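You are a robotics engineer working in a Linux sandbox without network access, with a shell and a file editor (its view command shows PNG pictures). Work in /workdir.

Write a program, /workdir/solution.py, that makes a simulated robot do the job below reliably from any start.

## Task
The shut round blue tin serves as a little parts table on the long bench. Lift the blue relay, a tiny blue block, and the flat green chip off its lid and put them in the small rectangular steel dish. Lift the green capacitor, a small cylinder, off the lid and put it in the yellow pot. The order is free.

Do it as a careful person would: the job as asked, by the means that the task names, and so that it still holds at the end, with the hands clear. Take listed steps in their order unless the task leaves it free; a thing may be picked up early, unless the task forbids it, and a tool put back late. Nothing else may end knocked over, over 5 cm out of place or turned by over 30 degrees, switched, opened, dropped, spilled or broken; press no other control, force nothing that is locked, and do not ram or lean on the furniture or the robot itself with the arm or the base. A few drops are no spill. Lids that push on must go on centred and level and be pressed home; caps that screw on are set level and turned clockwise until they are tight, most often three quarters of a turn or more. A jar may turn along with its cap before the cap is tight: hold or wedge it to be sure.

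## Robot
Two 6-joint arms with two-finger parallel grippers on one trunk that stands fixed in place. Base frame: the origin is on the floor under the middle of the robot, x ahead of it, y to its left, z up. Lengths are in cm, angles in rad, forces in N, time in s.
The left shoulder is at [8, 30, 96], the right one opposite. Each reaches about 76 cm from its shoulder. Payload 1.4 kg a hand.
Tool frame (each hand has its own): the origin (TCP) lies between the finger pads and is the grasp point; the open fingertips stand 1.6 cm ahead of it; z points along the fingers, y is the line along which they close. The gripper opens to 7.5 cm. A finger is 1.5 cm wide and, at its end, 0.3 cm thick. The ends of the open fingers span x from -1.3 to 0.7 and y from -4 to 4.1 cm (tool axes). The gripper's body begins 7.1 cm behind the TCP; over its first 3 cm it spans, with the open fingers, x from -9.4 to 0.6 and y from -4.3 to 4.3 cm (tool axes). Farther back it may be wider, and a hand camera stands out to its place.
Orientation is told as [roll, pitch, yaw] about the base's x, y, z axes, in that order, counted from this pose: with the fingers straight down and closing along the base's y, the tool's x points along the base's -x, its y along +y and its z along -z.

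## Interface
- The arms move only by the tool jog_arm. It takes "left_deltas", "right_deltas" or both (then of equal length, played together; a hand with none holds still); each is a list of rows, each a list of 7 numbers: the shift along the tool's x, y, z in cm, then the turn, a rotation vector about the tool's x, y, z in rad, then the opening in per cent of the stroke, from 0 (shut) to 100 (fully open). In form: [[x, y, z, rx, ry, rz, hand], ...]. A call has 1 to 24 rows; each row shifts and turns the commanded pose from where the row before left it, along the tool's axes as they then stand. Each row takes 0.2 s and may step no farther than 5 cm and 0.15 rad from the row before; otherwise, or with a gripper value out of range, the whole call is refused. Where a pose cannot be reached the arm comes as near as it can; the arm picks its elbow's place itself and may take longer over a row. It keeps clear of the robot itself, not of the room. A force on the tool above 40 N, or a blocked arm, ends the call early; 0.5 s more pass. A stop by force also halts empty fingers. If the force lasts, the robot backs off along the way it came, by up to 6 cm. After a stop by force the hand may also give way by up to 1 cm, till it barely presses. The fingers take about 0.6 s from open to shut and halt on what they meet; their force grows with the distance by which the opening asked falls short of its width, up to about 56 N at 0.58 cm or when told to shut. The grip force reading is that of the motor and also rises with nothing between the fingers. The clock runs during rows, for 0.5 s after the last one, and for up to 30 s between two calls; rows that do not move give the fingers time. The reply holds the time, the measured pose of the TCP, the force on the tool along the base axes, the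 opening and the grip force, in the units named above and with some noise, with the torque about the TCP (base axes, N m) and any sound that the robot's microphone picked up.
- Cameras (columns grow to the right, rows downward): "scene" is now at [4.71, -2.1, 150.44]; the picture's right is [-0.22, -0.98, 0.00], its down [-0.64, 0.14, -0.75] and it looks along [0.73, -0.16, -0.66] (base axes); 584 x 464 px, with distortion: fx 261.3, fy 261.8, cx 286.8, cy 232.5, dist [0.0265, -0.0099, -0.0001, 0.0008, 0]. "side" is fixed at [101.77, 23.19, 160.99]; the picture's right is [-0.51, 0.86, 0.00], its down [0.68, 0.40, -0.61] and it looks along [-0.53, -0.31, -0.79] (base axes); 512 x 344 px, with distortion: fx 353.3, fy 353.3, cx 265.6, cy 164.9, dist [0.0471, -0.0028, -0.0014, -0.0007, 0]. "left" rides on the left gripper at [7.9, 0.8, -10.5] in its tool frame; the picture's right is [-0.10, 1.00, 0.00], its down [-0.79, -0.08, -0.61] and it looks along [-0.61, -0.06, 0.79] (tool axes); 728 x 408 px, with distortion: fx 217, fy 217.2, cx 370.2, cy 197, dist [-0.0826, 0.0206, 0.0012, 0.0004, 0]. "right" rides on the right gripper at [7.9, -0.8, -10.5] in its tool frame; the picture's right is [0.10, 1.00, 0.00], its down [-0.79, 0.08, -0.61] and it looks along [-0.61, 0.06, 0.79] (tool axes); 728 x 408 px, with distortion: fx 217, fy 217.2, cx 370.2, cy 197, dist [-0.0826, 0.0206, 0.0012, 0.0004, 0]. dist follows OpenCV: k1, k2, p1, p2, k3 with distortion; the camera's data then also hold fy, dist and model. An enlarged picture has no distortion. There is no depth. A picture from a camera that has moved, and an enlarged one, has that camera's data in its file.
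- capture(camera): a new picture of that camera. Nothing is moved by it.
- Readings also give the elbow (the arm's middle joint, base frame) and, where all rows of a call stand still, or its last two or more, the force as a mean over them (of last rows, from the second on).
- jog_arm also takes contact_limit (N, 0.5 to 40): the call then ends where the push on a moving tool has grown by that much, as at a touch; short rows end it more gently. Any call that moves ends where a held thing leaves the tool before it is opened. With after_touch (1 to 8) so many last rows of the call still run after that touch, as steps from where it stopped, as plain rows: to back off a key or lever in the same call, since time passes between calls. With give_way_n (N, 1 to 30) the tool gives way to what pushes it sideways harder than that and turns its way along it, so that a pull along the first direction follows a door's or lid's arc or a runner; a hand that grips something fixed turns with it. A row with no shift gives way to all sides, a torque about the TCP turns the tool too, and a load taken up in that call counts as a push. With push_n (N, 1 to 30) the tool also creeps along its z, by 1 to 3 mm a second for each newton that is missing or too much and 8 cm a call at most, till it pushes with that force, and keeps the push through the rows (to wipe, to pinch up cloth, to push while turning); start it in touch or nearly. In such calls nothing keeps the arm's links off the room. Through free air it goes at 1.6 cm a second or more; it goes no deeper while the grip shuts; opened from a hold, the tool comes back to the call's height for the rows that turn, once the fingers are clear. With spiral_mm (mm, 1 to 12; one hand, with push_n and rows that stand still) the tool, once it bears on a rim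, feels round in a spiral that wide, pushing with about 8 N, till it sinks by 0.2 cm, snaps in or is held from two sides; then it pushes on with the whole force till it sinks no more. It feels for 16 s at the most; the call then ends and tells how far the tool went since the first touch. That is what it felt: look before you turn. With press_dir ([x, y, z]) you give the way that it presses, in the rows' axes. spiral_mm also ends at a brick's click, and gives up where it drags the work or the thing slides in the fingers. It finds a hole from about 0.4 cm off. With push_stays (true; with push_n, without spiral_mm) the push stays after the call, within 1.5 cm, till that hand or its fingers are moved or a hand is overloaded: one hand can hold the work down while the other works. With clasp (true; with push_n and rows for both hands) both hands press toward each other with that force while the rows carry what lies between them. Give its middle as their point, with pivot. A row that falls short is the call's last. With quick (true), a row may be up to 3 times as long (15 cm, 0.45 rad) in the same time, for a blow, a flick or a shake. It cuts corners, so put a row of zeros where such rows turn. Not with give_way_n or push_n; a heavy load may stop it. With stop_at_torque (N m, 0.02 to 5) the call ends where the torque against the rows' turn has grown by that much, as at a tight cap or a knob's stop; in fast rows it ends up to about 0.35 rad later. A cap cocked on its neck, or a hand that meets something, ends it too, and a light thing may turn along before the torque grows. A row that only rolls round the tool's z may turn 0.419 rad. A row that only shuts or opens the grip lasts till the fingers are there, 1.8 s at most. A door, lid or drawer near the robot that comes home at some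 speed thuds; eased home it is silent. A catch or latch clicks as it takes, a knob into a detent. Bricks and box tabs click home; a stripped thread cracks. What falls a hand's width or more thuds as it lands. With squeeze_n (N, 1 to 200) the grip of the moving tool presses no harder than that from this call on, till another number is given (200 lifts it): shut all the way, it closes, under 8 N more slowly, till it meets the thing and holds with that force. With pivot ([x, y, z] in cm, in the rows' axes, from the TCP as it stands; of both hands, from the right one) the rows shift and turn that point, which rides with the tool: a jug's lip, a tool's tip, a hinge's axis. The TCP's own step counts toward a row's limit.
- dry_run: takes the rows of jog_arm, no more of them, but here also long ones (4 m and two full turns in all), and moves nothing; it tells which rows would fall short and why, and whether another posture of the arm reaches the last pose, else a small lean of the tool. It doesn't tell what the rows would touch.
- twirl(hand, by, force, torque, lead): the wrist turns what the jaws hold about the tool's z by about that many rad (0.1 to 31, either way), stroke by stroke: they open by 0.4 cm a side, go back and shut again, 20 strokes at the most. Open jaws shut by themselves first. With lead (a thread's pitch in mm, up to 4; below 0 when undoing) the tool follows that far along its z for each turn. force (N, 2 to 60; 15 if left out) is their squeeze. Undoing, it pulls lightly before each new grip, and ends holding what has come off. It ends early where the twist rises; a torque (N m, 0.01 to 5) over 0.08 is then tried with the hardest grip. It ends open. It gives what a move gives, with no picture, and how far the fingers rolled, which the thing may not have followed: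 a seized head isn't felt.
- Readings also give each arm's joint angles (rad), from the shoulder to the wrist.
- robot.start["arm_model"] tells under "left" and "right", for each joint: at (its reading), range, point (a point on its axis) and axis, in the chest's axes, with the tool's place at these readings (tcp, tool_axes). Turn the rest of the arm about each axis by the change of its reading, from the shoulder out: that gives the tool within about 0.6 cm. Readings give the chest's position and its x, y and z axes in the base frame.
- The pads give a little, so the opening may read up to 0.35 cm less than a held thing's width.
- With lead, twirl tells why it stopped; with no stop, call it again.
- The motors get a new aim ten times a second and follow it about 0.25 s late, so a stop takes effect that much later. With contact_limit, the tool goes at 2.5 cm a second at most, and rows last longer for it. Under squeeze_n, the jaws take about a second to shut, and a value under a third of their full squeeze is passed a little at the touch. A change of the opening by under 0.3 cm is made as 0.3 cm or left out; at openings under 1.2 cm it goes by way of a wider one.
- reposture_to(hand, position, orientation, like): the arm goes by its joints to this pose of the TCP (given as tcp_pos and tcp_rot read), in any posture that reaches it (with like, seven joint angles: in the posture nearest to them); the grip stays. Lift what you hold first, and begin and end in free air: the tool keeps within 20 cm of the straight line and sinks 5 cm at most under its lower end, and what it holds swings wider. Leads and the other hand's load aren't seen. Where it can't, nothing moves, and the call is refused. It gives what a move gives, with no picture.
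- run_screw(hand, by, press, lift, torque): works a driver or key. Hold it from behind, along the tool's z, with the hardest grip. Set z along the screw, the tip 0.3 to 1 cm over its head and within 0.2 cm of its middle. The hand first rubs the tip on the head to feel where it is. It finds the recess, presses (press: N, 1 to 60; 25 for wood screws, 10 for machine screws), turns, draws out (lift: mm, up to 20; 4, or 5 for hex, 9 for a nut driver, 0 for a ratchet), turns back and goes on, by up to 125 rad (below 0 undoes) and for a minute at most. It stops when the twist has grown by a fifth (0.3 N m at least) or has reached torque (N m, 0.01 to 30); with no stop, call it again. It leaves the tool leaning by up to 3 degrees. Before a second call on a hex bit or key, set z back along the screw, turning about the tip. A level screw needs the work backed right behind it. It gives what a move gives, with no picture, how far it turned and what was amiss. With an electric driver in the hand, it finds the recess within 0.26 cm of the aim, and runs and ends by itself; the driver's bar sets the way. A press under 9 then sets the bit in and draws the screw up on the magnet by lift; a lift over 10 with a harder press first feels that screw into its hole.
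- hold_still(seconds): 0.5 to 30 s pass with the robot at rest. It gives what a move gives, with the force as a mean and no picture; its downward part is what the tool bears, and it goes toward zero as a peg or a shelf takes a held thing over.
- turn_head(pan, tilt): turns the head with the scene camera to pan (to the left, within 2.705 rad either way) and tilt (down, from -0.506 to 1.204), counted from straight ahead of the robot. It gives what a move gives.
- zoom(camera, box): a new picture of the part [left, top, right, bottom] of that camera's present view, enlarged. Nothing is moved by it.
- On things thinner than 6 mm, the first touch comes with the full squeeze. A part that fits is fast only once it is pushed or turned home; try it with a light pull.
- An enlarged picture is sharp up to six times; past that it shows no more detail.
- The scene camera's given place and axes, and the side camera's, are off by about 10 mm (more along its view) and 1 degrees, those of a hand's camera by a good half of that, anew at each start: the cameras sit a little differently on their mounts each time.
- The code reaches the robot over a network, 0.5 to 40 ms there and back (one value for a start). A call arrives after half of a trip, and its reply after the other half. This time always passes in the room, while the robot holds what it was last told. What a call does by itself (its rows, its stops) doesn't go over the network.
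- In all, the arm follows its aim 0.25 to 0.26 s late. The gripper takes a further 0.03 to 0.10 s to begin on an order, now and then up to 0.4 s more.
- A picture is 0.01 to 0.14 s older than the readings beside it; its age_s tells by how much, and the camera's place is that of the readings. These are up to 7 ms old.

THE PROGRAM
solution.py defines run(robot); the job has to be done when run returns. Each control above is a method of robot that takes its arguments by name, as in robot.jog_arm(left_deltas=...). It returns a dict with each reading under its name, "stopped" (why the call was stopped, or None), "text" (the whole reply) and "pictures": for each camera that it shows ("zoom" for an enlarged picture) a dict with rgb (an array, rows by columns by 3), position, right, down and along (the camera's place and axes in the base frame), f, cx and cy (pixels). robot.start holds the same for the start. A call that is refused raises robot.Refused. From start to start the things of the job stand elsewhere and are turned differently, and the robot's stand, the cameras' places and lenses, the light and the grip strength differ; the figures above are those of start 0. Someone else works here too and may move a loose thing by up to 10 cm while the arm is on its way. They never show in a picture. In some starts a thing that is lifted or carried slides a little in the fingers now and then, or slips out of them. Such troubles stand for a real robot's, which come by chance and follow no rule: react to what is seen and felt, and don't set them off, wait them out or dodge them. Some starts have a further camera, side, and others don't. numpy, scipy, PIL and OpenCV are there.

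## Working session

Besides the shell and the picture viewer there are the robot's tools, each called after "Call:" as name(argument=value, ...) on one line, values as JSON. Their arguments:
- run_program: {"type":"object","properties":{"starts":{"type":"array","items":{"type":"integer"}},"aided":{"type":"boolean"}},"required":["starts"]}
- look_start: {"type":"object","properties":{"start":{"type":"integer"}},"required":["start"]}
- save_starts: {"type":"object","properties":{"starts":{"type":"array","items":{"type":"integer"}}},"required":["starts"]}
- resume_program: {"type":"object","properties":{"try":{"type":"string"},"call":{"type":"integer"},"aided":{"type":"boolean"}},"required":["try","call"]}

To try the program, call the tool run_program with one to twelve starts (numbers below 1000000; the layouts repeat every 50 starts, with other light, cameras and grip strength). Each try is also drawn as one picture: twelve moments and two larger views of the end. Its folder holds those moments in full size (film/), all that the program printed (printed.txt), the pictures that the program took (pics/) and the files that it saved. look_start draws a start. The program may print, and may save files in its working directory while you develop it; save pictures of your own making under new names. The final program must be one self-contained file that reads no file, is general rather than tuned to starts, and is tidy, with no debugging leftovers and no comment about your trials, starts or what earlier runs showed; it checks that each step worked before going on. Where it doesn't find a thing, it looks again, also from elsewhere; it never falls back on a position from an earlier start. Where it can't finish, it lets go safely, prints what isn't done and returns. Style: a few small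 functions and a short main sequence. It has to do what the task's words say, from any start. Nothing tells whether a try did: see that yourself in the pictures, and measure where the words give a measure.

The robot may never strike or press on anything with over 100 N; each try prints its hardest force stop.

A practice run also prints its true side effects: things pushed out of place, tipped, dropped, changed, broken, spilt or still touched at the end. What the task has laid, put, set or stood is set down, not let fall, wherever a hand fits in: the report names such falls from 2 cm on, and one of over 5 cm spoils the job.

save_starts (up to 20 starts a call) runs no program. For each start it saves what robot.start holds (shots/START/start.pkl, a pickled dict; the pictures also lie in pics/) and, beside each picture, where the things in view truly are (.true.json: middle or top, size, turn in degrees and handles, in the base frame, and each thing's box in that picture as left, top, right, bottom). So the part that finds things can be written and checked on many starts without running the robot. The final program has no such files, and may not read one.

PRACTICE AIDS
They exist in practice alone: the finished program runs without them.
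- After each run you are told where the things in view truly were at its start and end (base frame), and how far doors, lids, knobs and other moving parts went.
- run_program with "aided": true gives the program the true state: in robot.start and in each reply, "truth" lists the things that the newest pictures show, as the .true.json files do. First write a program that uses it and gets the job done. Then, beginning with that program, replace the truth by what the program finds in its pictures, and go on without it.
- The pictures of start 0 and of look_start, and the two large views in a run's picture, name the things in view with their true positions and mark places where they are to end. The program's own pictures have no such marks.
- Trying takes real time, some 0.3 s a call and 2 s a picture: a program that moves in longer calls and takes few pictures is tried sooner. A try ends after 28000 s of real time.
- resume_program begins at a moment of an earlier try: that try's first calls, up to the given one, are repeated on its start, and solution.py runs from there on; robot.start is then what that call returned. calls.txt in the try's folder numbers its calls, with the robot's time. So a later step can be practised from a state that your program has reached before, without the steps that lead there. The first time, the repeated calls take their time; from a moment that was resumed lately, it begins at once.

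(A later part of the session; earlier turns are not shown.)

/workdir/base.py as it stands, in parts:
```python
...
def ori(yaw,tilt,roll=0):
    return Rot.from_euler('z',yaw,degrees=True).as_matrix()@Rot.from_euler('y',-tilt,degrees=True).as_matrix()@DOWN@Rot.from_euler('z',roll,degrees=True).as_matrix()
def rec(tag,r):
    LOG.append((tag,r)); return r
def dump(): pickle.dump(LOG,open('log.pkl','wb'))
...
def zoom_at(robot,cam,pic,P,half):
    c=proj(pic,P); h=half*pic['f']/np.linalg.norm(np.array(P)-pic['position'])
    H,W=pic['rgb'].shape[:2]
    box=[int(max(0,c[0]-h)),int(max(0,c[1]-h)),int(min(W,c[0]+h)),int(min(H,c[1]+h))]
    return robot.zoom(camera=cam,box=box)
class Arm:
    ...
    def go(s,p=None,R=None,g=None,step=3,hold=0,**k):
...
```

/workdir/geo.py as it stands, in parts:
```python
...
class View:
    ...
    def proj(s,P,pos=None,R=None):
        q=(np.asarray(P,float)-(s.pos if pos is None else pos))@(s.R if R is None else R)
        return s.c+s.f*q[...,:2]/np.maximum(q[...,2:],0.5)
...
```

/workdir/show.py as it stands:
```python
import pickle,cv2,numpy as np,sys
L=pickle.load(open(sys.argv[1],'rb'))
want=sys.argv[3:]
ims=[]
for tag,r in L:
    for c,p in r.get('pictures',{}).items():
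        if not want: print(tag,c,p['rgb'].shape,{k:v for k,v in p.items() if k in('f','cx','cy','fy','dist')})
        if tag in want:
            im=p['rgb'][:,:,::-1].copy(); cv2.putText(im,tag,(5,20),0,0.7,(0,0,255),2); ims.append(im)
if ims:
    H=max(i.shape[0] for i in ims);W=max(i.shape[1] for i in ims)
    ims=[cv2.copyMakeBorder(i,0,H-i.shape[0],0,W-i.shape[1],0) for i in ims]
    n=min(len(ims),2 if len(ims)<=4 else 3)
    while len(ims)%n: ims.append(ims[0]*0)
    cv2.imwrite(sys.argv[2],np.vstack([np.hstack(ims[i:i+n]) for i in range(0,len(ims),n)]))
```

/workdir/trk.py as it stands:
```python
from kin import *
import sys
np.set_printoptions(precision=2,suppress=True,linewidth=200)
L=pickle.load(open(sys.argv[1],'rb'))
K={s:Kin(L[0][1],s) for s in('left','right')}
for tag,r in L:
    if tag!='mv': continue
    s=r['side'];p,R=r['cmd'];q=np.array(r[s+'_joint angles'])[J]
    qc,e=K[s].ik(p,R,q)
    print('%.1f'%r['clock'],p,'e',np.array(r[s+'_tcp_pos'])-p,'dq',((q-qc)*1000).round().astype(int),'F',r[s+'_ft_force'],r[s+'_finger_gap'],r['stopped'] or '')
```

```bash
cd /workdir; python3 trk.py runs/006_start3/log.pkl; cut -c1-700 runs/006_start3/printed.txt | head -12
```

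```text
1.4 [40. 30. 99.] e [-0.17  0.31 -0.77] dq [ -7   8  22 -14   2  -5] F [-1.4, -0.7, -2.2] 7.5 
3.3 [47.  12.  94.8] e [0.   0.28 0.18] dq [-5 -7  3  2  5  4] F [-10.2, 4.7, -3.6] 7.5 
4.8 [51.   2.  95.8] e [-0.09  0.18  0.2 ] dq [ -4 -21  30 -18  -9  -9] F [-9.3, 6.4, -4.4] 7.5 
5.6 [51.   2.  95.8] e [-0.11  0.15  0.22] dq [ -4 -21  32 -20  -9  -9] F [-4.8, 4.1, -2.7] 7.5 
6.3 [51.   2.  95.8] e [-0.1   0.15  0.22] dq [ -4 -21  30 -20  -9  -9] F [-6.3, 4.0, -2.8] 7.5 
7.0 [51.   2.  95.8] e [-0.1   0.15  0.22] dq [ -4 -21  30 -20  -9  -9] F [-5.5, 4.3, -1.9] 7.5 
7.8 [51.   2.  95.8] e [-0.1   0.15  0.22] dq [ -4 -21  30 -20  -9  -9] F [-5.9, 3.9, -2.3] 7.5 
8.7 [51.   2.  95.8] e [-0.05  0.09  0.33] dq [ -4 -12   9  -4  -9  -5] F [-4.3, 2.8, -0.7] 4.5 
9.7 [51.   2.  95.8] e [0.   0.1  0.33] dq [ -2 -12   9  -6  -4  -3] F [1.5, -0.2, 1.6] 1.9 
10.6 [51.   2.  95.8] e [-0.04  0.14  0.3 ] dq [-2 -9  6 -1 -4 -5] F [-5.5, 4.9, -2.6] 3.39 
12.9 [51.   2.  95.8] e [-0.04  0.13  0.3 ] dq [-2 -9  4 -1 -4 -5] F [-5.1, 3.5, -2.3] 3.39 
15.3 [51.   2.  95.8] e [-0.03  0.13  0.31] dq [-2 -9  4 -1 -4 -5] F [-2.1, 1.8, -0.4] 3.39 
17.6 [51.   2.  95.8] e [-0.03  0.13  0.3 ] dq [-2 -9  4 -1 -4 -5] F [-0.3, 1.8, -0.7] 3.39 
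20.1 [51.   2.  95.8] e [-0.03  0.13  0.29] dq [-2 -9  4 -1 -4 -5] F [-1.5, 1.2, 0.4] 3.39 
22.7 [51.   2.  95.8] e [-0.03  0.13  0.28] dq [-2 -9  4 -1 -4 -5] F [-1.6, 1.5, -0.3] 3.39 
23.4 [51.   2.  95.6] e [-0.01  0.12  0.49] dq [-2 -7 -7  9 -4 -5] F [1.7, -0.5, 1.6] 3.39 
24.1 [51.   2.  95.4] e [0.03 0.12 0.54] dq [ -2  -6 -13  11  -4  -5] F [4.8, -3.0, 3.1] 3.39 
24.9 [51.   2.  95.2] e [-0.06  0.08  0.26] dq [-2 -2 -7 11 -4 -3] F [0.8, 0.8, 1.1] 3.39 
25.6 [51.  2. 95.] e [-0.01  0.05  0.42] dq [ -2  -1 -16  13  -4  -5] F [4.9, -3.2, 2.5] 3.39 
26.4 [51.   2.  94.8] e [0.02 0.15 0.31] dq [ -4   2 -16  15  -4  -5] F [-0.9, -0.3, 1.0] 3.39 
27.1 [51.   2.  94.6] e [-0.02  0.14  0.1 ] dq [ -2   2 -10  12  -4  -5] F [5.9, -5.4, 2.3] 3.39 
27.8 [51.   2.  94.4] e [-0.06  0.09  0.05] dq [ -2   5 -11  13  -4  -3] F [3.3, -1.5, 1.7] 3.39 
28.6 [51.   2.  94.2] e [0.03 0.02 0.22] dq [ -2   6 -19  15  -4  -3] F [3.7, -1.6, 2.9] 3.39 
29.3 [51.2  2.  94.2] e [-0.15  0.06  0.2 ] dq [ 0 -4 -1  9 -3 -3] F [-1.0, 1.7, -0.3] 3.39 
30.1 [51.4  2.  94.2] e [-0.16  0.03  0.34] dq [  0 -12   6   1  -1  -1] F [-6.7, 3.3, -2.4] 3.39 
30.8 [51.6  2.  94.2] e [-0.09 -0.03  0.33] dq [  1 -11   8  -5   0   1] F [-5.4, 3.1, -1.6] 3.39 
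31.5 [51.8  2.  94.2] e [-0.06 -0.09  0.45] dq [ 2 -9  0  0 -1  1] F [-7.2, 4.2, -2.5] 3.39 
32.3 [52.   2.  94.2] e [-0.12 -0.12  0.34] dq [  4 -10   6  -3   0   3] F [-6.8, 3.6, -2.4] 3.39 
33.0 [51.8  2.  94.2] e [ 0.07 -0.15  0.38] dq [  2   0 -12   4   1   1] F [6.7, -5.4, 1.7] 3.39 
33.7 [51.6  2.  94.2] e [-0.08  0.03 -0.31] dq [-1 10 -8  9  0 -1] F [7.8, -5.7, 2.0] 3.39 
34.5 [51.4  2.  94.2] e [-0.16  0.19 -0.91] dq [-1 18 -2 11 -1 -3] F [1.3, -1.1, -0.4] 3.39 
35.2 [51.2  2.  94.2] e [-0.18  0.1  -0.71] dq [ 0 13 -3 11 -3 -5] F [11.9, -8.0, 2.5] 3.39 
36.0 [51.   2.  94.2] e [-0.09  0.21 -0.73] dq [-2 14 -3  8 -4 -7] F [6.5, -5.1, 1.5] 3.39 
36.7 [51.   2.  94.4] e [-0.1   0.23 -0.94] dq [-2 13  6 -1 -4 -7] F [0.1, 0.8, -1.7] 3.39 
37.4 [51.   2.  94.6] e [-0.08  0.15 -0.88] dq [-2 12  9 -2 -4 -7] F [-0.4, 0.6, -2.9] 3.39 
38.2 [51.   2.  94.8] e [ 0.14  0.   -0.13] dq [ -2  10 -14   7  -4  -7] F [-2.7, 2.5, -2.0] 3.39 
38.9 [51.  2. 95.] e [ 0.06  0.09 -0.34] dq [-2  9 -4  1 -4 -7] F [-2.8, 2.5, -3.4] 3.39 
39.6 [51.   2.  95.2] e [ 0.06  0.13 -0.34] dq [-4  8 -2  1 -4 -7] F [-9.2, 6.7, -3.9] 3.39 
40.4 [51.   2.  95.4] e [ 0.12  0.06 -0.07] dq [-2  5 -7  2 -4 -7] F [-4.5, 3.5, -2.5] 3.39 
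41.1 [51.   2.  95.6] e [0.1  0.09 0.01] dq [-4  4 -7  2 -4 -7] F [-4.5, 3.3, -2.4] 3.39 
41.9 [51.   2.  95.8] e [0.15 0.03 0.21] dq [ -2   2 -10   1  -4  -7] F [-5.2, 4.2, -2.3] 3.39 
45.4 [51.   2.  92.8] e [ 0.04  0.07 -0.47] dq [ -2  17 -18  14  -4  -7] F [10.9, -7.5, 2.6] 3.39 
46.1 [51.   2.  92.8] e [-0.07  0.1  -0.66] dq [ -2  17 -11  12  -4  -7] F [2.7, -1.7, 0.7] 3.39 
49.7 [51.   2.  95.8] e [-0.03  0.05  0.01] dq [ 0  0  1  1 -4 -7] F [-4.8, 3.3, -2.0] 3.39 
50.4 [51.   2.  95.8] e [-0.02  0.05  0.01] dq [ 0  0  1  1 -4 -7] F [-4.8, 3.1, -2.5] 3.39 
53.9 [51.   2.  92.8] e [-0.04  0.03 -0.48] dq [  0  17 -16  16  -4  -2] F [5.8, -3.9, 1.2] 3.39 
54.7 [51.   2.  92.8] e [-0.04  0.03 -0.48] dq [  0  17 -16  16  -4  -2] F [4.8, -4.0, 1.1] 3.39 
58.2 [51.   2.  95.8] e [ 0.05 -0.04  0.19] dq [ 0 -2 -3 -1 -4 -2] F [-4.7, 3.6, -2.1] 3.39 
58.9 [51.   2.  95.8] e [ 0.04 -0.03  0.2 ] dq [ 0 -2 -3 -1 -4 -2] F [-6.1, 4.1, -1.9] 3.39 
{'stopped': None, 'text': 'every row is in reach', 'every row is in reach': '', 'truth': [{'name': 'bulged capacitor', 'centre': [50.9, -8.9, 88.2], 'size': [2.6, 1.5, 2.8], 'yaw': 180.0, 'tilt': 4, 'foot_top_z': [86.7, 89.7]}, {'name': 'yellow pot', 'centre': [71.9, -25.1, 83.0], 'size': [7.6, 7.4, 10.0], 'yaw': -152.0, 'tilt': 0, 'foot_top_z': [78.0, 88.0]}, {'name': 'relay', 'centre': [48.7, -1.0, 87.8], 'size': [3.3, 1.6, 2.0], 'yaw': -180.0, 'tilt': 4, 'foot_top_z': [86.7, 88.9]}, {'name': 'screw dish', 'centre': [61.6, 20.3, 78.9], 'size': [10.0, 8.0, 1.8], 'yaw': 23.0, 'tilt': 0, 'foot_top_z': [78.0, 79.8]}, {'name': 'memory chip', 'centre': [60.8, 0.4, 87.2], 'size': [2.8, 2.2, 0.9],
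{'stopped': None, 'text': "left hand would fall short: row 2, 3, 4, 5 (row 2: the arm can't take that pose from this posture; short by 2.9 cm and 0.0 rad; no clear posture reaches the last pose from here)", 'left hand would fall short': "row 2, 3, 4, 5 (row 2: the arm can't take that pose from this posture; short by 2.9 cm and 0.0 rad; no clear posture reaches the last pose from here)", 'truth': [{'name': 'bulged capacitor', 'centre': [50.9, -8.9, 88.2], 'size': [2.6, 1.5, 2.8], 'yaw': 180.0, 'tilt': 4, 'foot_top_z': [86.7, 89.7]}, {'name': 'yellow pot', 'centre': [71.9, -25.1, 83.0], 'size': [7.6, 7.4, 10.0], 'yaw': -152.0, 'tilt': 0, 'foot_top_z': [78.0, 88.0]}, {'name': 'relay', 'centre':
clock: 60.2
left_tcp_pos: [53.53, 1.02, 98.08]
left_tcp_rot: [-0.011, -0.55, -0.255]
left_ft_force: [-4.7, 2.4, -0.3]
left_moment: [-0.07, -0.07, 0.04]
left_finger_gap: 3.39
left_grasp_force: 0.1
left_joint angles: [0.572, 1.031, 0.0, 0.312, 1.267, 1.724, 0.272]
left_elbow: [26.7, 16.7, 109.59]
left hand out of reach, approached as far as the arm can: row 2 (row 2: the arm can't take that pose from this posture; short by 3.0 cm and 0.0 rad)
```

```bash
cd /workdir; cat base.py > solution.py; cat >> solution.py <<'E'
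def run(robot):
    st=rec('start',robot.start)
    T={t['name']:t for t in st['truth']}
    tin=np.array(T['lid']['centre']);cap=np.array(T['bulged capacitor']['centre'])+[0.55,0,0];pot=np.array(T['yellow pot']['centre'])
    sd=st['pictures']['side'];sc=st['pictures']['scene']
    A=Arm(robot,'right')
    A.go([40,-30,99],ori(0,12))
    A.go(cap+[-1,0,7],ori(10,28),g=60)
    r=rec('h1',robot.capture(camera='right'))
    A.go(cap+[-0.5,0,1.8],step=0.5)
    rec('h2',robot.capture(camera='right'))
    A.go(g=0,squeeze_n=15)
    print(A.last['right_finger_gap'],A.last['right_grasp_force'])
    rec('h3',robot.zoom(camera='right',box=[270,130,470,280]))
    A.go(A.p+[0,0,7],step=1)
    print(A.last['right_finger_gap'],A.last['right_grasp_force'])
    rec('h4',robot.zoom(camera='right',box=[270,130,470,280]))
    yaw=np.degrees(np.arctan2(pot[1]+30,pot[0]-6)); r=np.hypot(pot[1]+30,pot[0]-6)
    tilt=max(20,(r-46)*2.5+6)
    A.go([pot[0]-2,pot[1],95],ori(yaw,tilt),step=2)
    rec('h5',robot.capture(camera='right'))
    rec('s5',zoom_at(robot,'scene',sc,pot+[0,0,6],13))
    A.go([pot[0]-0.5,pot[1],90],step=0.5)
    rec('h6',robot.capture(camera='right'))
    rec('s6',zoom_at(robot,'scene',sc,pot+[0,0,6],13))
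    rec('d6',zoom_at(robot,'side',sd,pot+[0,0,6],13))
    print(A.go(g=35)['text'][-600:])
    A.go(A.p+[-2,0,7],step=1)
    rec('h7',robot.capture(camera='right'))
    dump()
E
```

```text
(no output)
```

Call:
run_program(starts=[4,15], aided=true)

```text
start 4: the program ran to its end; ended at 20 s after 19 calls; force stops 0; side effects: none; picture: runs/007_start4/film.png
truly, at the start (base frame, cm): bulged capacitor middle [50.9, -8.9, 88.2], turned 180.0 degrees; yellow pot middle [74.3, -22.7, 83.0], turned -107.0 degrees; relay middle [48.7, -1.0, 87.8], turned -180.0 degrees; screw dish middle [68.3, 19.4, 78.9], turned 90.0 degrees; memory chip middle [55.0, 2.8, 87.3], turned -180.0 degrees; lid middle [55.0, -4.0, 86.8], turned -180.0 degrees; biscuit tin middle [55.0, -4.0, 82.2], turned -180.0 degrees; power board middle [74.0, -53.0, 81.3], turned -87.0 degrees
truly, at the end (base frame, cm): bulged capacitor middle [74.9, -21.1, 79.2], turned -123.0 degrees; yellow pot middle [74.4, -22.7, 83.0], turned -107.0 degrees; relay middle [48.7, -1.0, 87.8], turned -180.0 degrees; screw dish middle [68.3, 19.4, 78.9], turned 90.0 degrees; memory chip middle [55.0, 2.8, 87.3], turned -180.0 degrees; lid middle [55.0, -4.0, 86.8], turned -180.0 degrees; biscuit tin middle [55.0, -4.0, 82.2], turned -180.0 degrees; power board middle [74.0, -53.0, 81.3], turned -87.0 degrees
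1.48 10.2
1.48 9.7
0.466, 0.0, 1.628, 1.047, 1.578, -0.005]
left_elbow: [19.82, 29.89, 119.61]
right_tcp_pos: [73.97, -22.52, 90.85]
right_tcp_rot: [0.002, -1.107, 0.101]
right_ft_force: [1.4, 0.0, 1.9]
right_mean force: [1.13, 0.12, 1.2]
right_moment: [0.03, 0.06, -0.02]
right_finger_gap: 2.67
right_grasp_force: 0.0
right_joint angles: [0.112, 0.993, 0.0, 1.014, 0.028, 1.58, 0.005]
right_elbow: [29.98, -27.3, 110.39]
right joints allow a turn about the tool's z of: [2.094, -2.094]
chest position: [-0.01, -0.01, 95.98]
chest axes: [[1.0, 0.0, 0.0], [0.0, 1.0, 0.0], [0.0, 0.0, 1.0]]
head pan, tilt: [0.031, 0.702]

start 15: the program ran to its end; ended at 19 s after 19 calls; force stops 0; side effects: none; picture: runs/007_start15/film.png
truly, at the start (base frame, cm): bulged capacitor middle [50.9, -3.9, 88.2], turned 180.0 degrees; yellow pot middle [49.7, -16.4, 83.0], turned -101.0 degrees; relay middle [48.7, 4.0, 87.8], turned -180.0 degrees; screw dish middle [50.8, 23.6, 78.9], turned -99.0 degrees; memory chip middle [55.0, 7.8, 87.3], turned -180.0 degrees; lid middle [55.0, 1.0, 86.8], turned -180.0 degrees; biscuit tin middle [55.0, 1.0, 82.2], turned -180.0 degrees; power board middle [74.0, -48.0, 81.3], turned -87.0 degrees; timing board middle [63.0, -66.0, 80.6], turned -85.0 degrees
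truly, at the end (base frame, cm): bulged capacitor middle [50.6, -16.7, 79.2], turned 95.0 degrees; yellow pot middle [49.7, -16.4, 83.0], turned -101.0 degrees; relay middle [48.7, 4.0, 87.8], turned -180.0 degrees; screw dish middle [50.8, 23.6, 78.9], turned -99.0 degrees; memory chip middle [55.0, 7.8, 87.3], turned -180.0 degrees; lid middle [55.0, 1.0, 86.8], turned -180.0 degrees; biscuit tin middle [55.0, 1.0, 82.2], turned -180.0 degrees; power board middle [74.0, -48.0, 81.3], turned -87.0 degrees
1.51 13.2
1.51 13.3
, 0.464, 0.0, 1.627, 1.047, 1.564, -0.003]
left_elbow: [19.81, 29.99, 119.61]
right_tcp_pos: [49.39, -16.29, 90.65]
right_tcp_rot: [-0.005, -0.363, 0.301]
right_ft_force: [-0.2, 0.9, 1.4]
right_mean force: [1.42, 0.6, 2.05]
right_moment: [0.0, 0.05, -0.02]
right_finger_gap: 2.59
right_grasp_force: 0.0
right_joint angles: [0.307, 0.564, 0.0, 1.391, 0.822, 1.578, 0.007]
right_elbow: [21.4, -25.1, 118.29]
right joints allow a turn about the tool's z of: [2.094, -2.094]
chest position: [0.01, 0.0, 95.99]
chest axes: [[1.0, 0.0, 0.0], [0.0, 1.0, 0.0], [0.0, 0.0, 1.0]]
head pan, tilt: [0.278, 0.993]
```

```bash
cd /workdir; python3 show.py runs/007_start4/log.pkl v/a.png h1 h2 h3 h4 h5 s5 h6 s6 d6;python3 show.py runs/007_start15/log.pkl v/b.png h4 h5 s5 h6 s6 d6
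```

```text
(no output)
```

View /workdir/v/a.png

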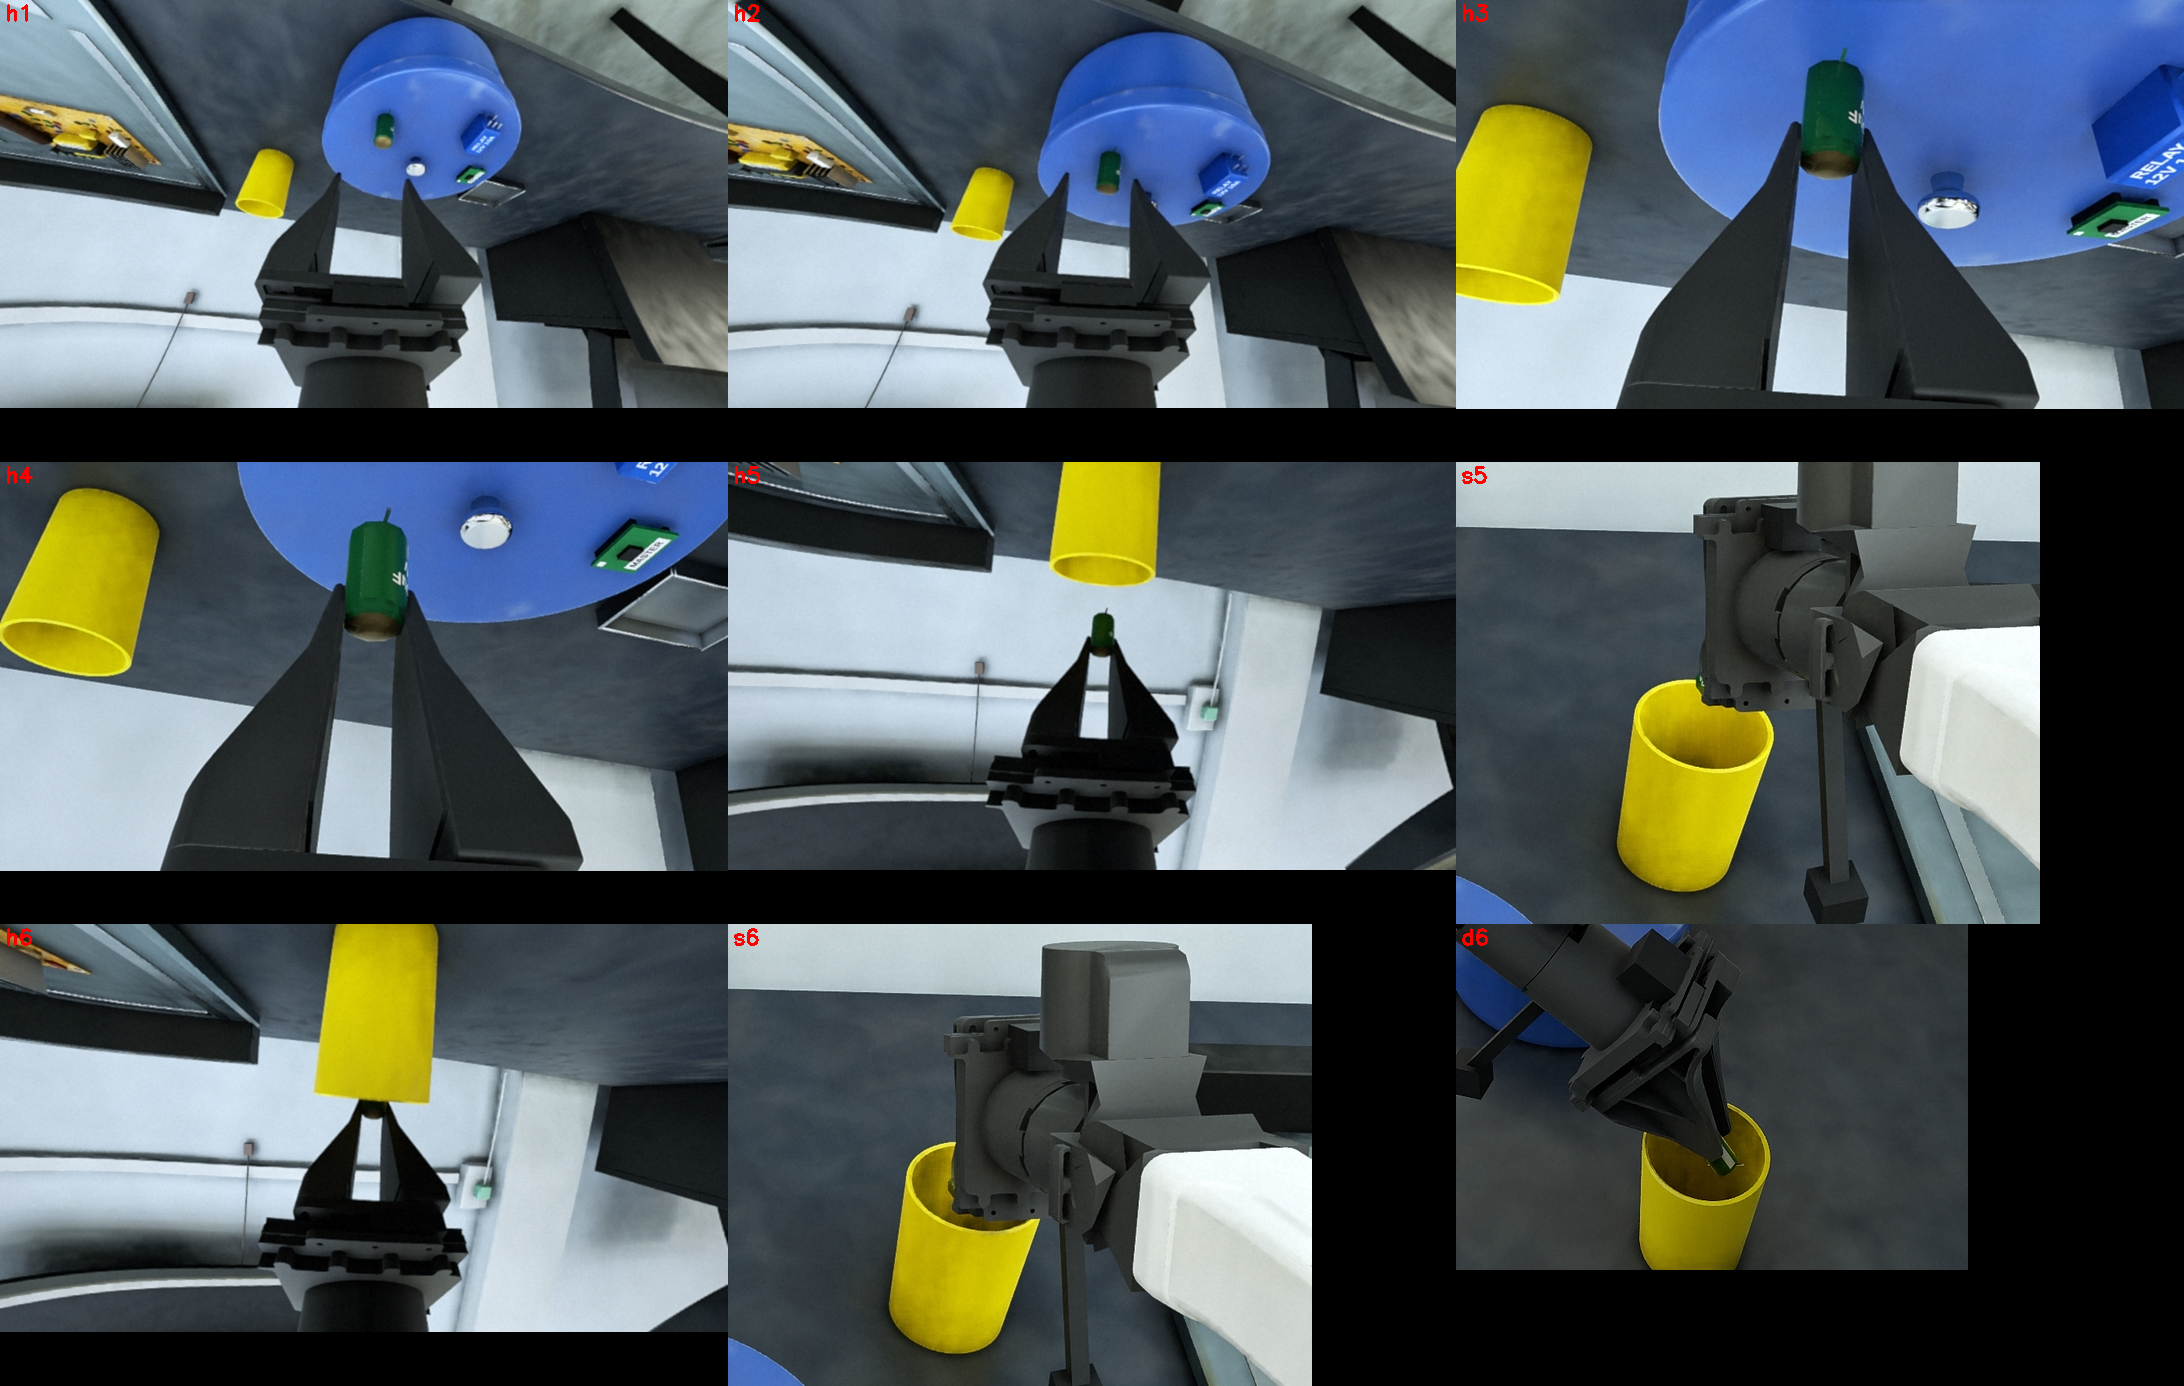

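View /workdir/v/b.png

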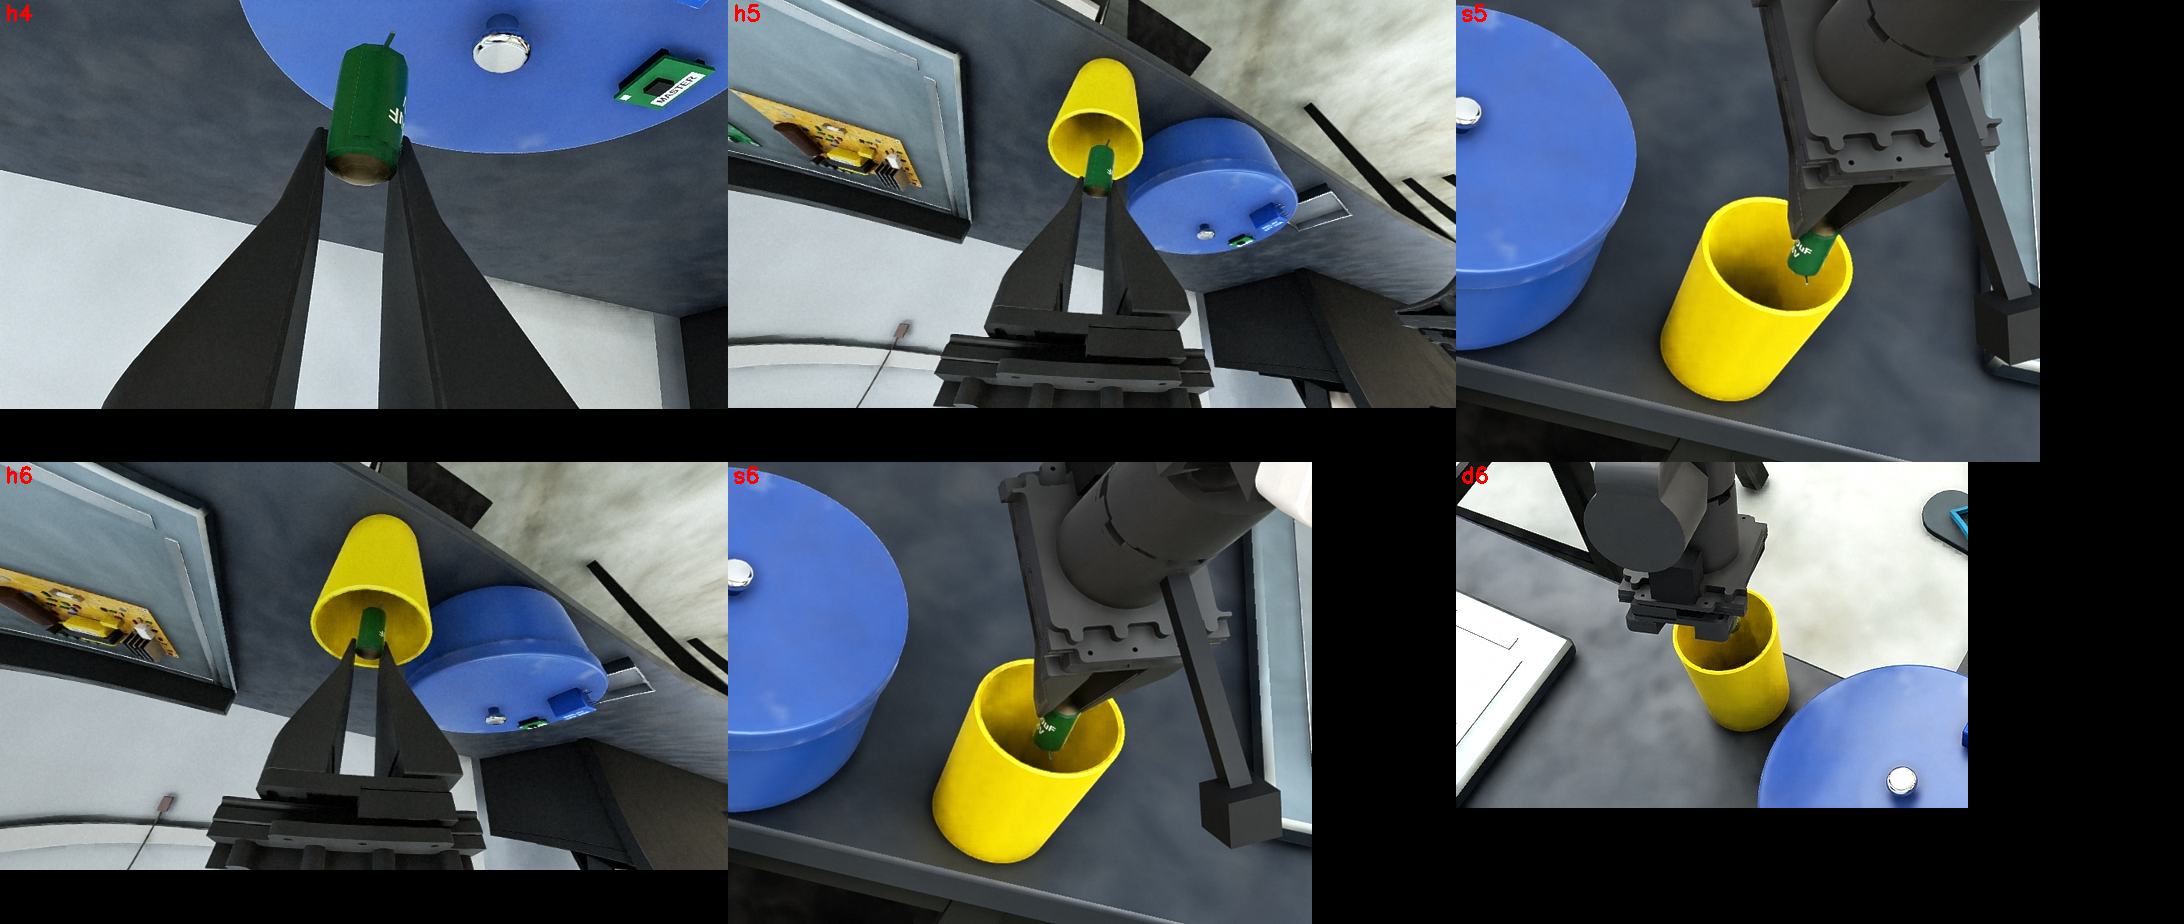

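```bash
cd /workdir; cat > ana2.py <<'E'
from geo import *
DOWN=np.diag([-1.,1,-1])
L=pickle.load(open('runs/003_start1/log.pkl','rb')); D=dict(L)
out=[]
for tag,mv,y in(('zs_left4','d',-0.2),('zs_left2','a_still',-3.9)):
    v=View(D[tag]['pictures']['zoom']); r=D[mv]
    p=np.array(r['left_tcp_pos']);R=Rot.from_euler('xyz',r['left_tcp_rot']).as_matrix()@DOWN
    xs=np.linspace(12,-12,24*40);zs=np.linspace(-16,4,20*40)
    X,Z=np.meshgrid(xs,zs);P=p+np.stack([X,X*0+y,Z],-1)@R.T
    uv=v.proj(P).astype(np.float32)
    im=cv2.remap(v.rgb[:,:,::-1].copy(),uv[...,0],uv[...,1],cv2.INTER_CUBIC)
    im=np.clip(im*1.6,0,255).astype(np.uint8)
    for i in range(0,24):
        cv2.line(im,(i*40,0),(i*40,800),(0,255,0) if i==12 else (0,90,0),1);cv2.putText(im,str(12-i),(i*40,12),0,0.4,(0,0,255))
    for i in range(0,20):
        cv2.line(im,(0,i*40),(960,i*40),(0,255,0) if i==16 else (0,90,0),1);cv2.putText(im,str(i-16),(0,i*40),0,0.4,(0,0,255))
    out.append(im)
cv2.imwrite('v/a.png',np.hstack(out))
E
python3 ana2.py
```

```text
(no output)
```

View /workdir/v/a.png

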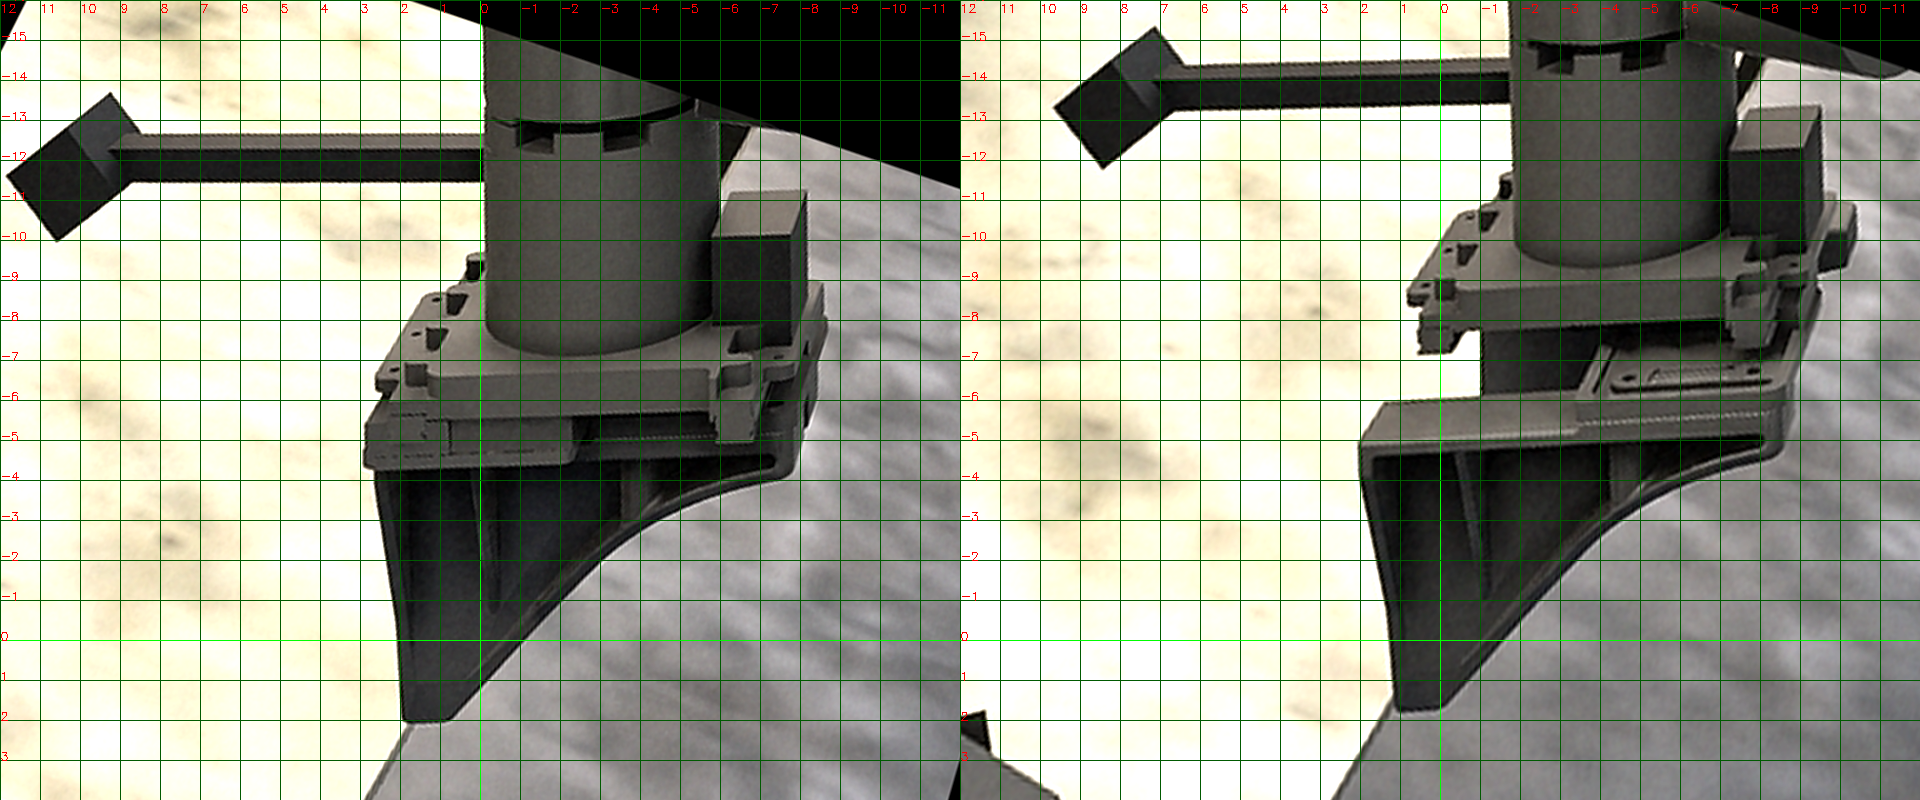

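```bash
cd /workdir; cat > collect.py <<'E'
import numpy as np, pickle
from scipy.spatial.transform import Rotation
UP=np.array([0,0,1.]);DOWN=np.diag([-1.,1,-1]);TIP=np.array([0.6,0,1.6])
def turn(v): return Rotation.from_rotvec(v).as_matrix()
def orientation(h,t): return turn(UP*np.radians(h))@turn([0,-np.radians(t),0])@DOWN
def unit(v): return v/np.linalg.norm(v)
LOG=[]
class Hand:
    def __init__(s,robot,side):
        s.robot,s.side,s.reply=robot,side,robot.start
        s.aim=s.reading();s.opening=7.5
        pic=robot.start['pictures'][side];p,R=s.aim
        s.mount=R.T@(pic['position']-p),R.T@np.column_stack([pic['right'],pic['down'],pic['along']])
        m=robot.start['arm_model'][side];P=np.array(m['point'])+robot.start['chest position'];a=np.array(m['axis'][6])
        c=P[6]+a*((P[5]-P[6])@a)
        s.base=np.r_[P[0][:2],P[1][2]];s.links=[np.linalg.norm(u-v) for u,v in((s.base,P[1]),(P[1],P[3]),(P[3],P[4]),(P[4],c))]
        s.off=R.T@(p-c)
    def reading(s):
        R=Rotation.from_euler('xyz',s.reply[s.side+'_tcp_rot']).as_matrix()@DOWN
        return s.reply[s.side+'_tcp_pos']+R@TIP,R
    def slack(s,tip,R):
        o,u,f,w=s.links
        c=tip-R@s.off-s.base;out=unit(c*[1,1,0]);z=R[:,2]
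        pitch=np.arctan2(z[2],z@out)
        r,h=c@out-o-w*np.cos(pitch),c[2]-w*np.sin(pitch);span=np.hypot(r,h)
        bend=np.arctan2(h,r)-np.arccos(min(1,(span**2+f*f-u*u)/(2*span*f)))-pitch
        roll=np.arccos(np.clip(R[:,0]@(out*np.sin(pitch)-UP*np.cos(pitch)),-1,1))
        return min(u+f-span,15*(1.75-bend),15*(2.05-roll))
    def radial(s,p): return np.degrees(np.arctan2(*(p-s.base)[1::-1]))
    def lean(s,tips,h,lo=20):
        for t in range(lo,70):
            if min(s.slack(np.array(p),orientation(h,t)) for p in tips)>1.5: return orientation(h,t)
    def move(s,tip=None,R=None,opening=None,step=2.5,**k):
        p0,R0=s.aim;tip=p0 if tip is None else np.array(tip,float);R=R0 if R is None else R
        if opening is not None: s.opening=opening
        w=Rotation.from_matrix(R0.T@R).as_rotvec()
        n=int(max(1,np.ceil(np.linalg.norm(tip-p0)/step),np.ceil(np.linalg.norm(w)/0.1)))
        rows=[];pc,Rc=p0-R0@TIP,R0
        for i in range(1,n+1):
            Rn=R0@turn(w*i/n);pn=p0+(tip-p0)*i/n-Rn@TIP
            rows.append([float(x) for x in(*(Rc.T@(pn-pc)),*(w/n),s.opening/0.075)]);pc,Rc=pn,Rn
        for i in range(0,n,24):
            s.reply=s.robot.jog_arm(**{s.side+'_deltas':rows[i:i+24]},**k)
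            if s.reply['stopped'] or 'out of reach' in s.reply['text']: print('PROBLEM',s.reply['stopped'],[l for l in s.reply['text'].split('\n') if 'reach' in l])
        s.aim=tip,R
    def snap(s,tag,c=None,half=None):
        p,R=s.reading()
        v=zoom(s.robot,s.side,p+R@s.mount[0],R@s.mount[1],c,half)
        LOG.append((tag,dict(v,read=(p,R),side=s.side,gap=s.reply[s.side+'_finger_gap'])))
def zoom(robot,cam,pos,R,c,half):
    L=robot.start['pictures'][cam];H,W=L['rgb'].shape[:2]
    if c is None: box=[0,0,W,H]
    else:
        q=(np.array(c)-pos)@R;m=np.array([L['cx'],L['cy']])+L['f']*q[:2]/q[2];h=L['f']*half/q[2]
        box=[float(x) for x in(*np.clip(m-h,0,[W-20,H-20]),*np.clip(m+h,20,[W,H]))]
    return robot.zoom(camera=cam,box=box)
def run(robot):
    LOG.append(('start',robot.start))
    T={t['name']:np.array(t['centre']) for t in robot.start['truth']}
    H={s:Hand(robot,s) for s in('left','right')}
    for s,h in H.items():
        y=h.base[1]
        h.move([39,y,96],orientation(0,10));h.move([42,y,102],orientation(0,45))
        for g in(7.0,1.5):
            h.move(opening=g);h.snap(f'{s}_tips{g}',h.reading()[0],3.3)
        h.move([36,y*1.15,102],orientation(np.sign(y)*8,20),opening=4.2)
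    r=robot.turn_head(pan=0,tilt=0.88);print(list(r['pictures']))
    r=zoom(robot,'scene',None,None,None,None);LOG.append(('head',r));p=r['pictures']['zoom']
    pos,R=p['position'],np.column_stack([p['right'],p['down'],p['along']])
    LOG.append(('head_area',zoom(robot,'scene',pos,R,T['biscuit tin']+[5,0,-4],33)))
    LOG.append(('head_tin',zoom(robot,'scene',pos,R,T['biscuit tin'],14)))
    for s,names in(('left',['relay','memory chip','screw dish']),('right',['bulged capacitor','yellow pot'])):
        h=H[s];first=True
        for n in names:
            p=T[n].copy();p[2]={'screw dish':78.3,'yellow pot':87}.get(n,86.8)
            hd=0 if n in('relay','memory chip') else h.radial(p)
            R=h.lean([p,p+UP*4],hd)
            if n=='screw dish': h.move(p*[1,1,0]+[-3,0,95],h.lean([p*[1,1,0]+[-3,0,95]],hd))
            for k,d in enumerate(([-2,0,8],[0,0,4.8])):
                if n=='screw dish' and k and np.linalg.norm((p-T['lid'])[:2])<19: continue
                h.move(p+d,R,step=2)
                h.snap(f'{n}{k}_all');h.snap(f'{n}{k}',p+UP*1,4 if n not in('screw dish','yellow pot') else 9)
            h.move(p*[1,1,0]+[-4,0,95],R)
        h.move([36,h.base[1]*1.15,102],orientation(np.sign(h.base[1])*8,20))
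    pickle.dump(LOG,open('log.pkl','wb'))
E
cp collect.py solution.py
```

```text
(no output)
```

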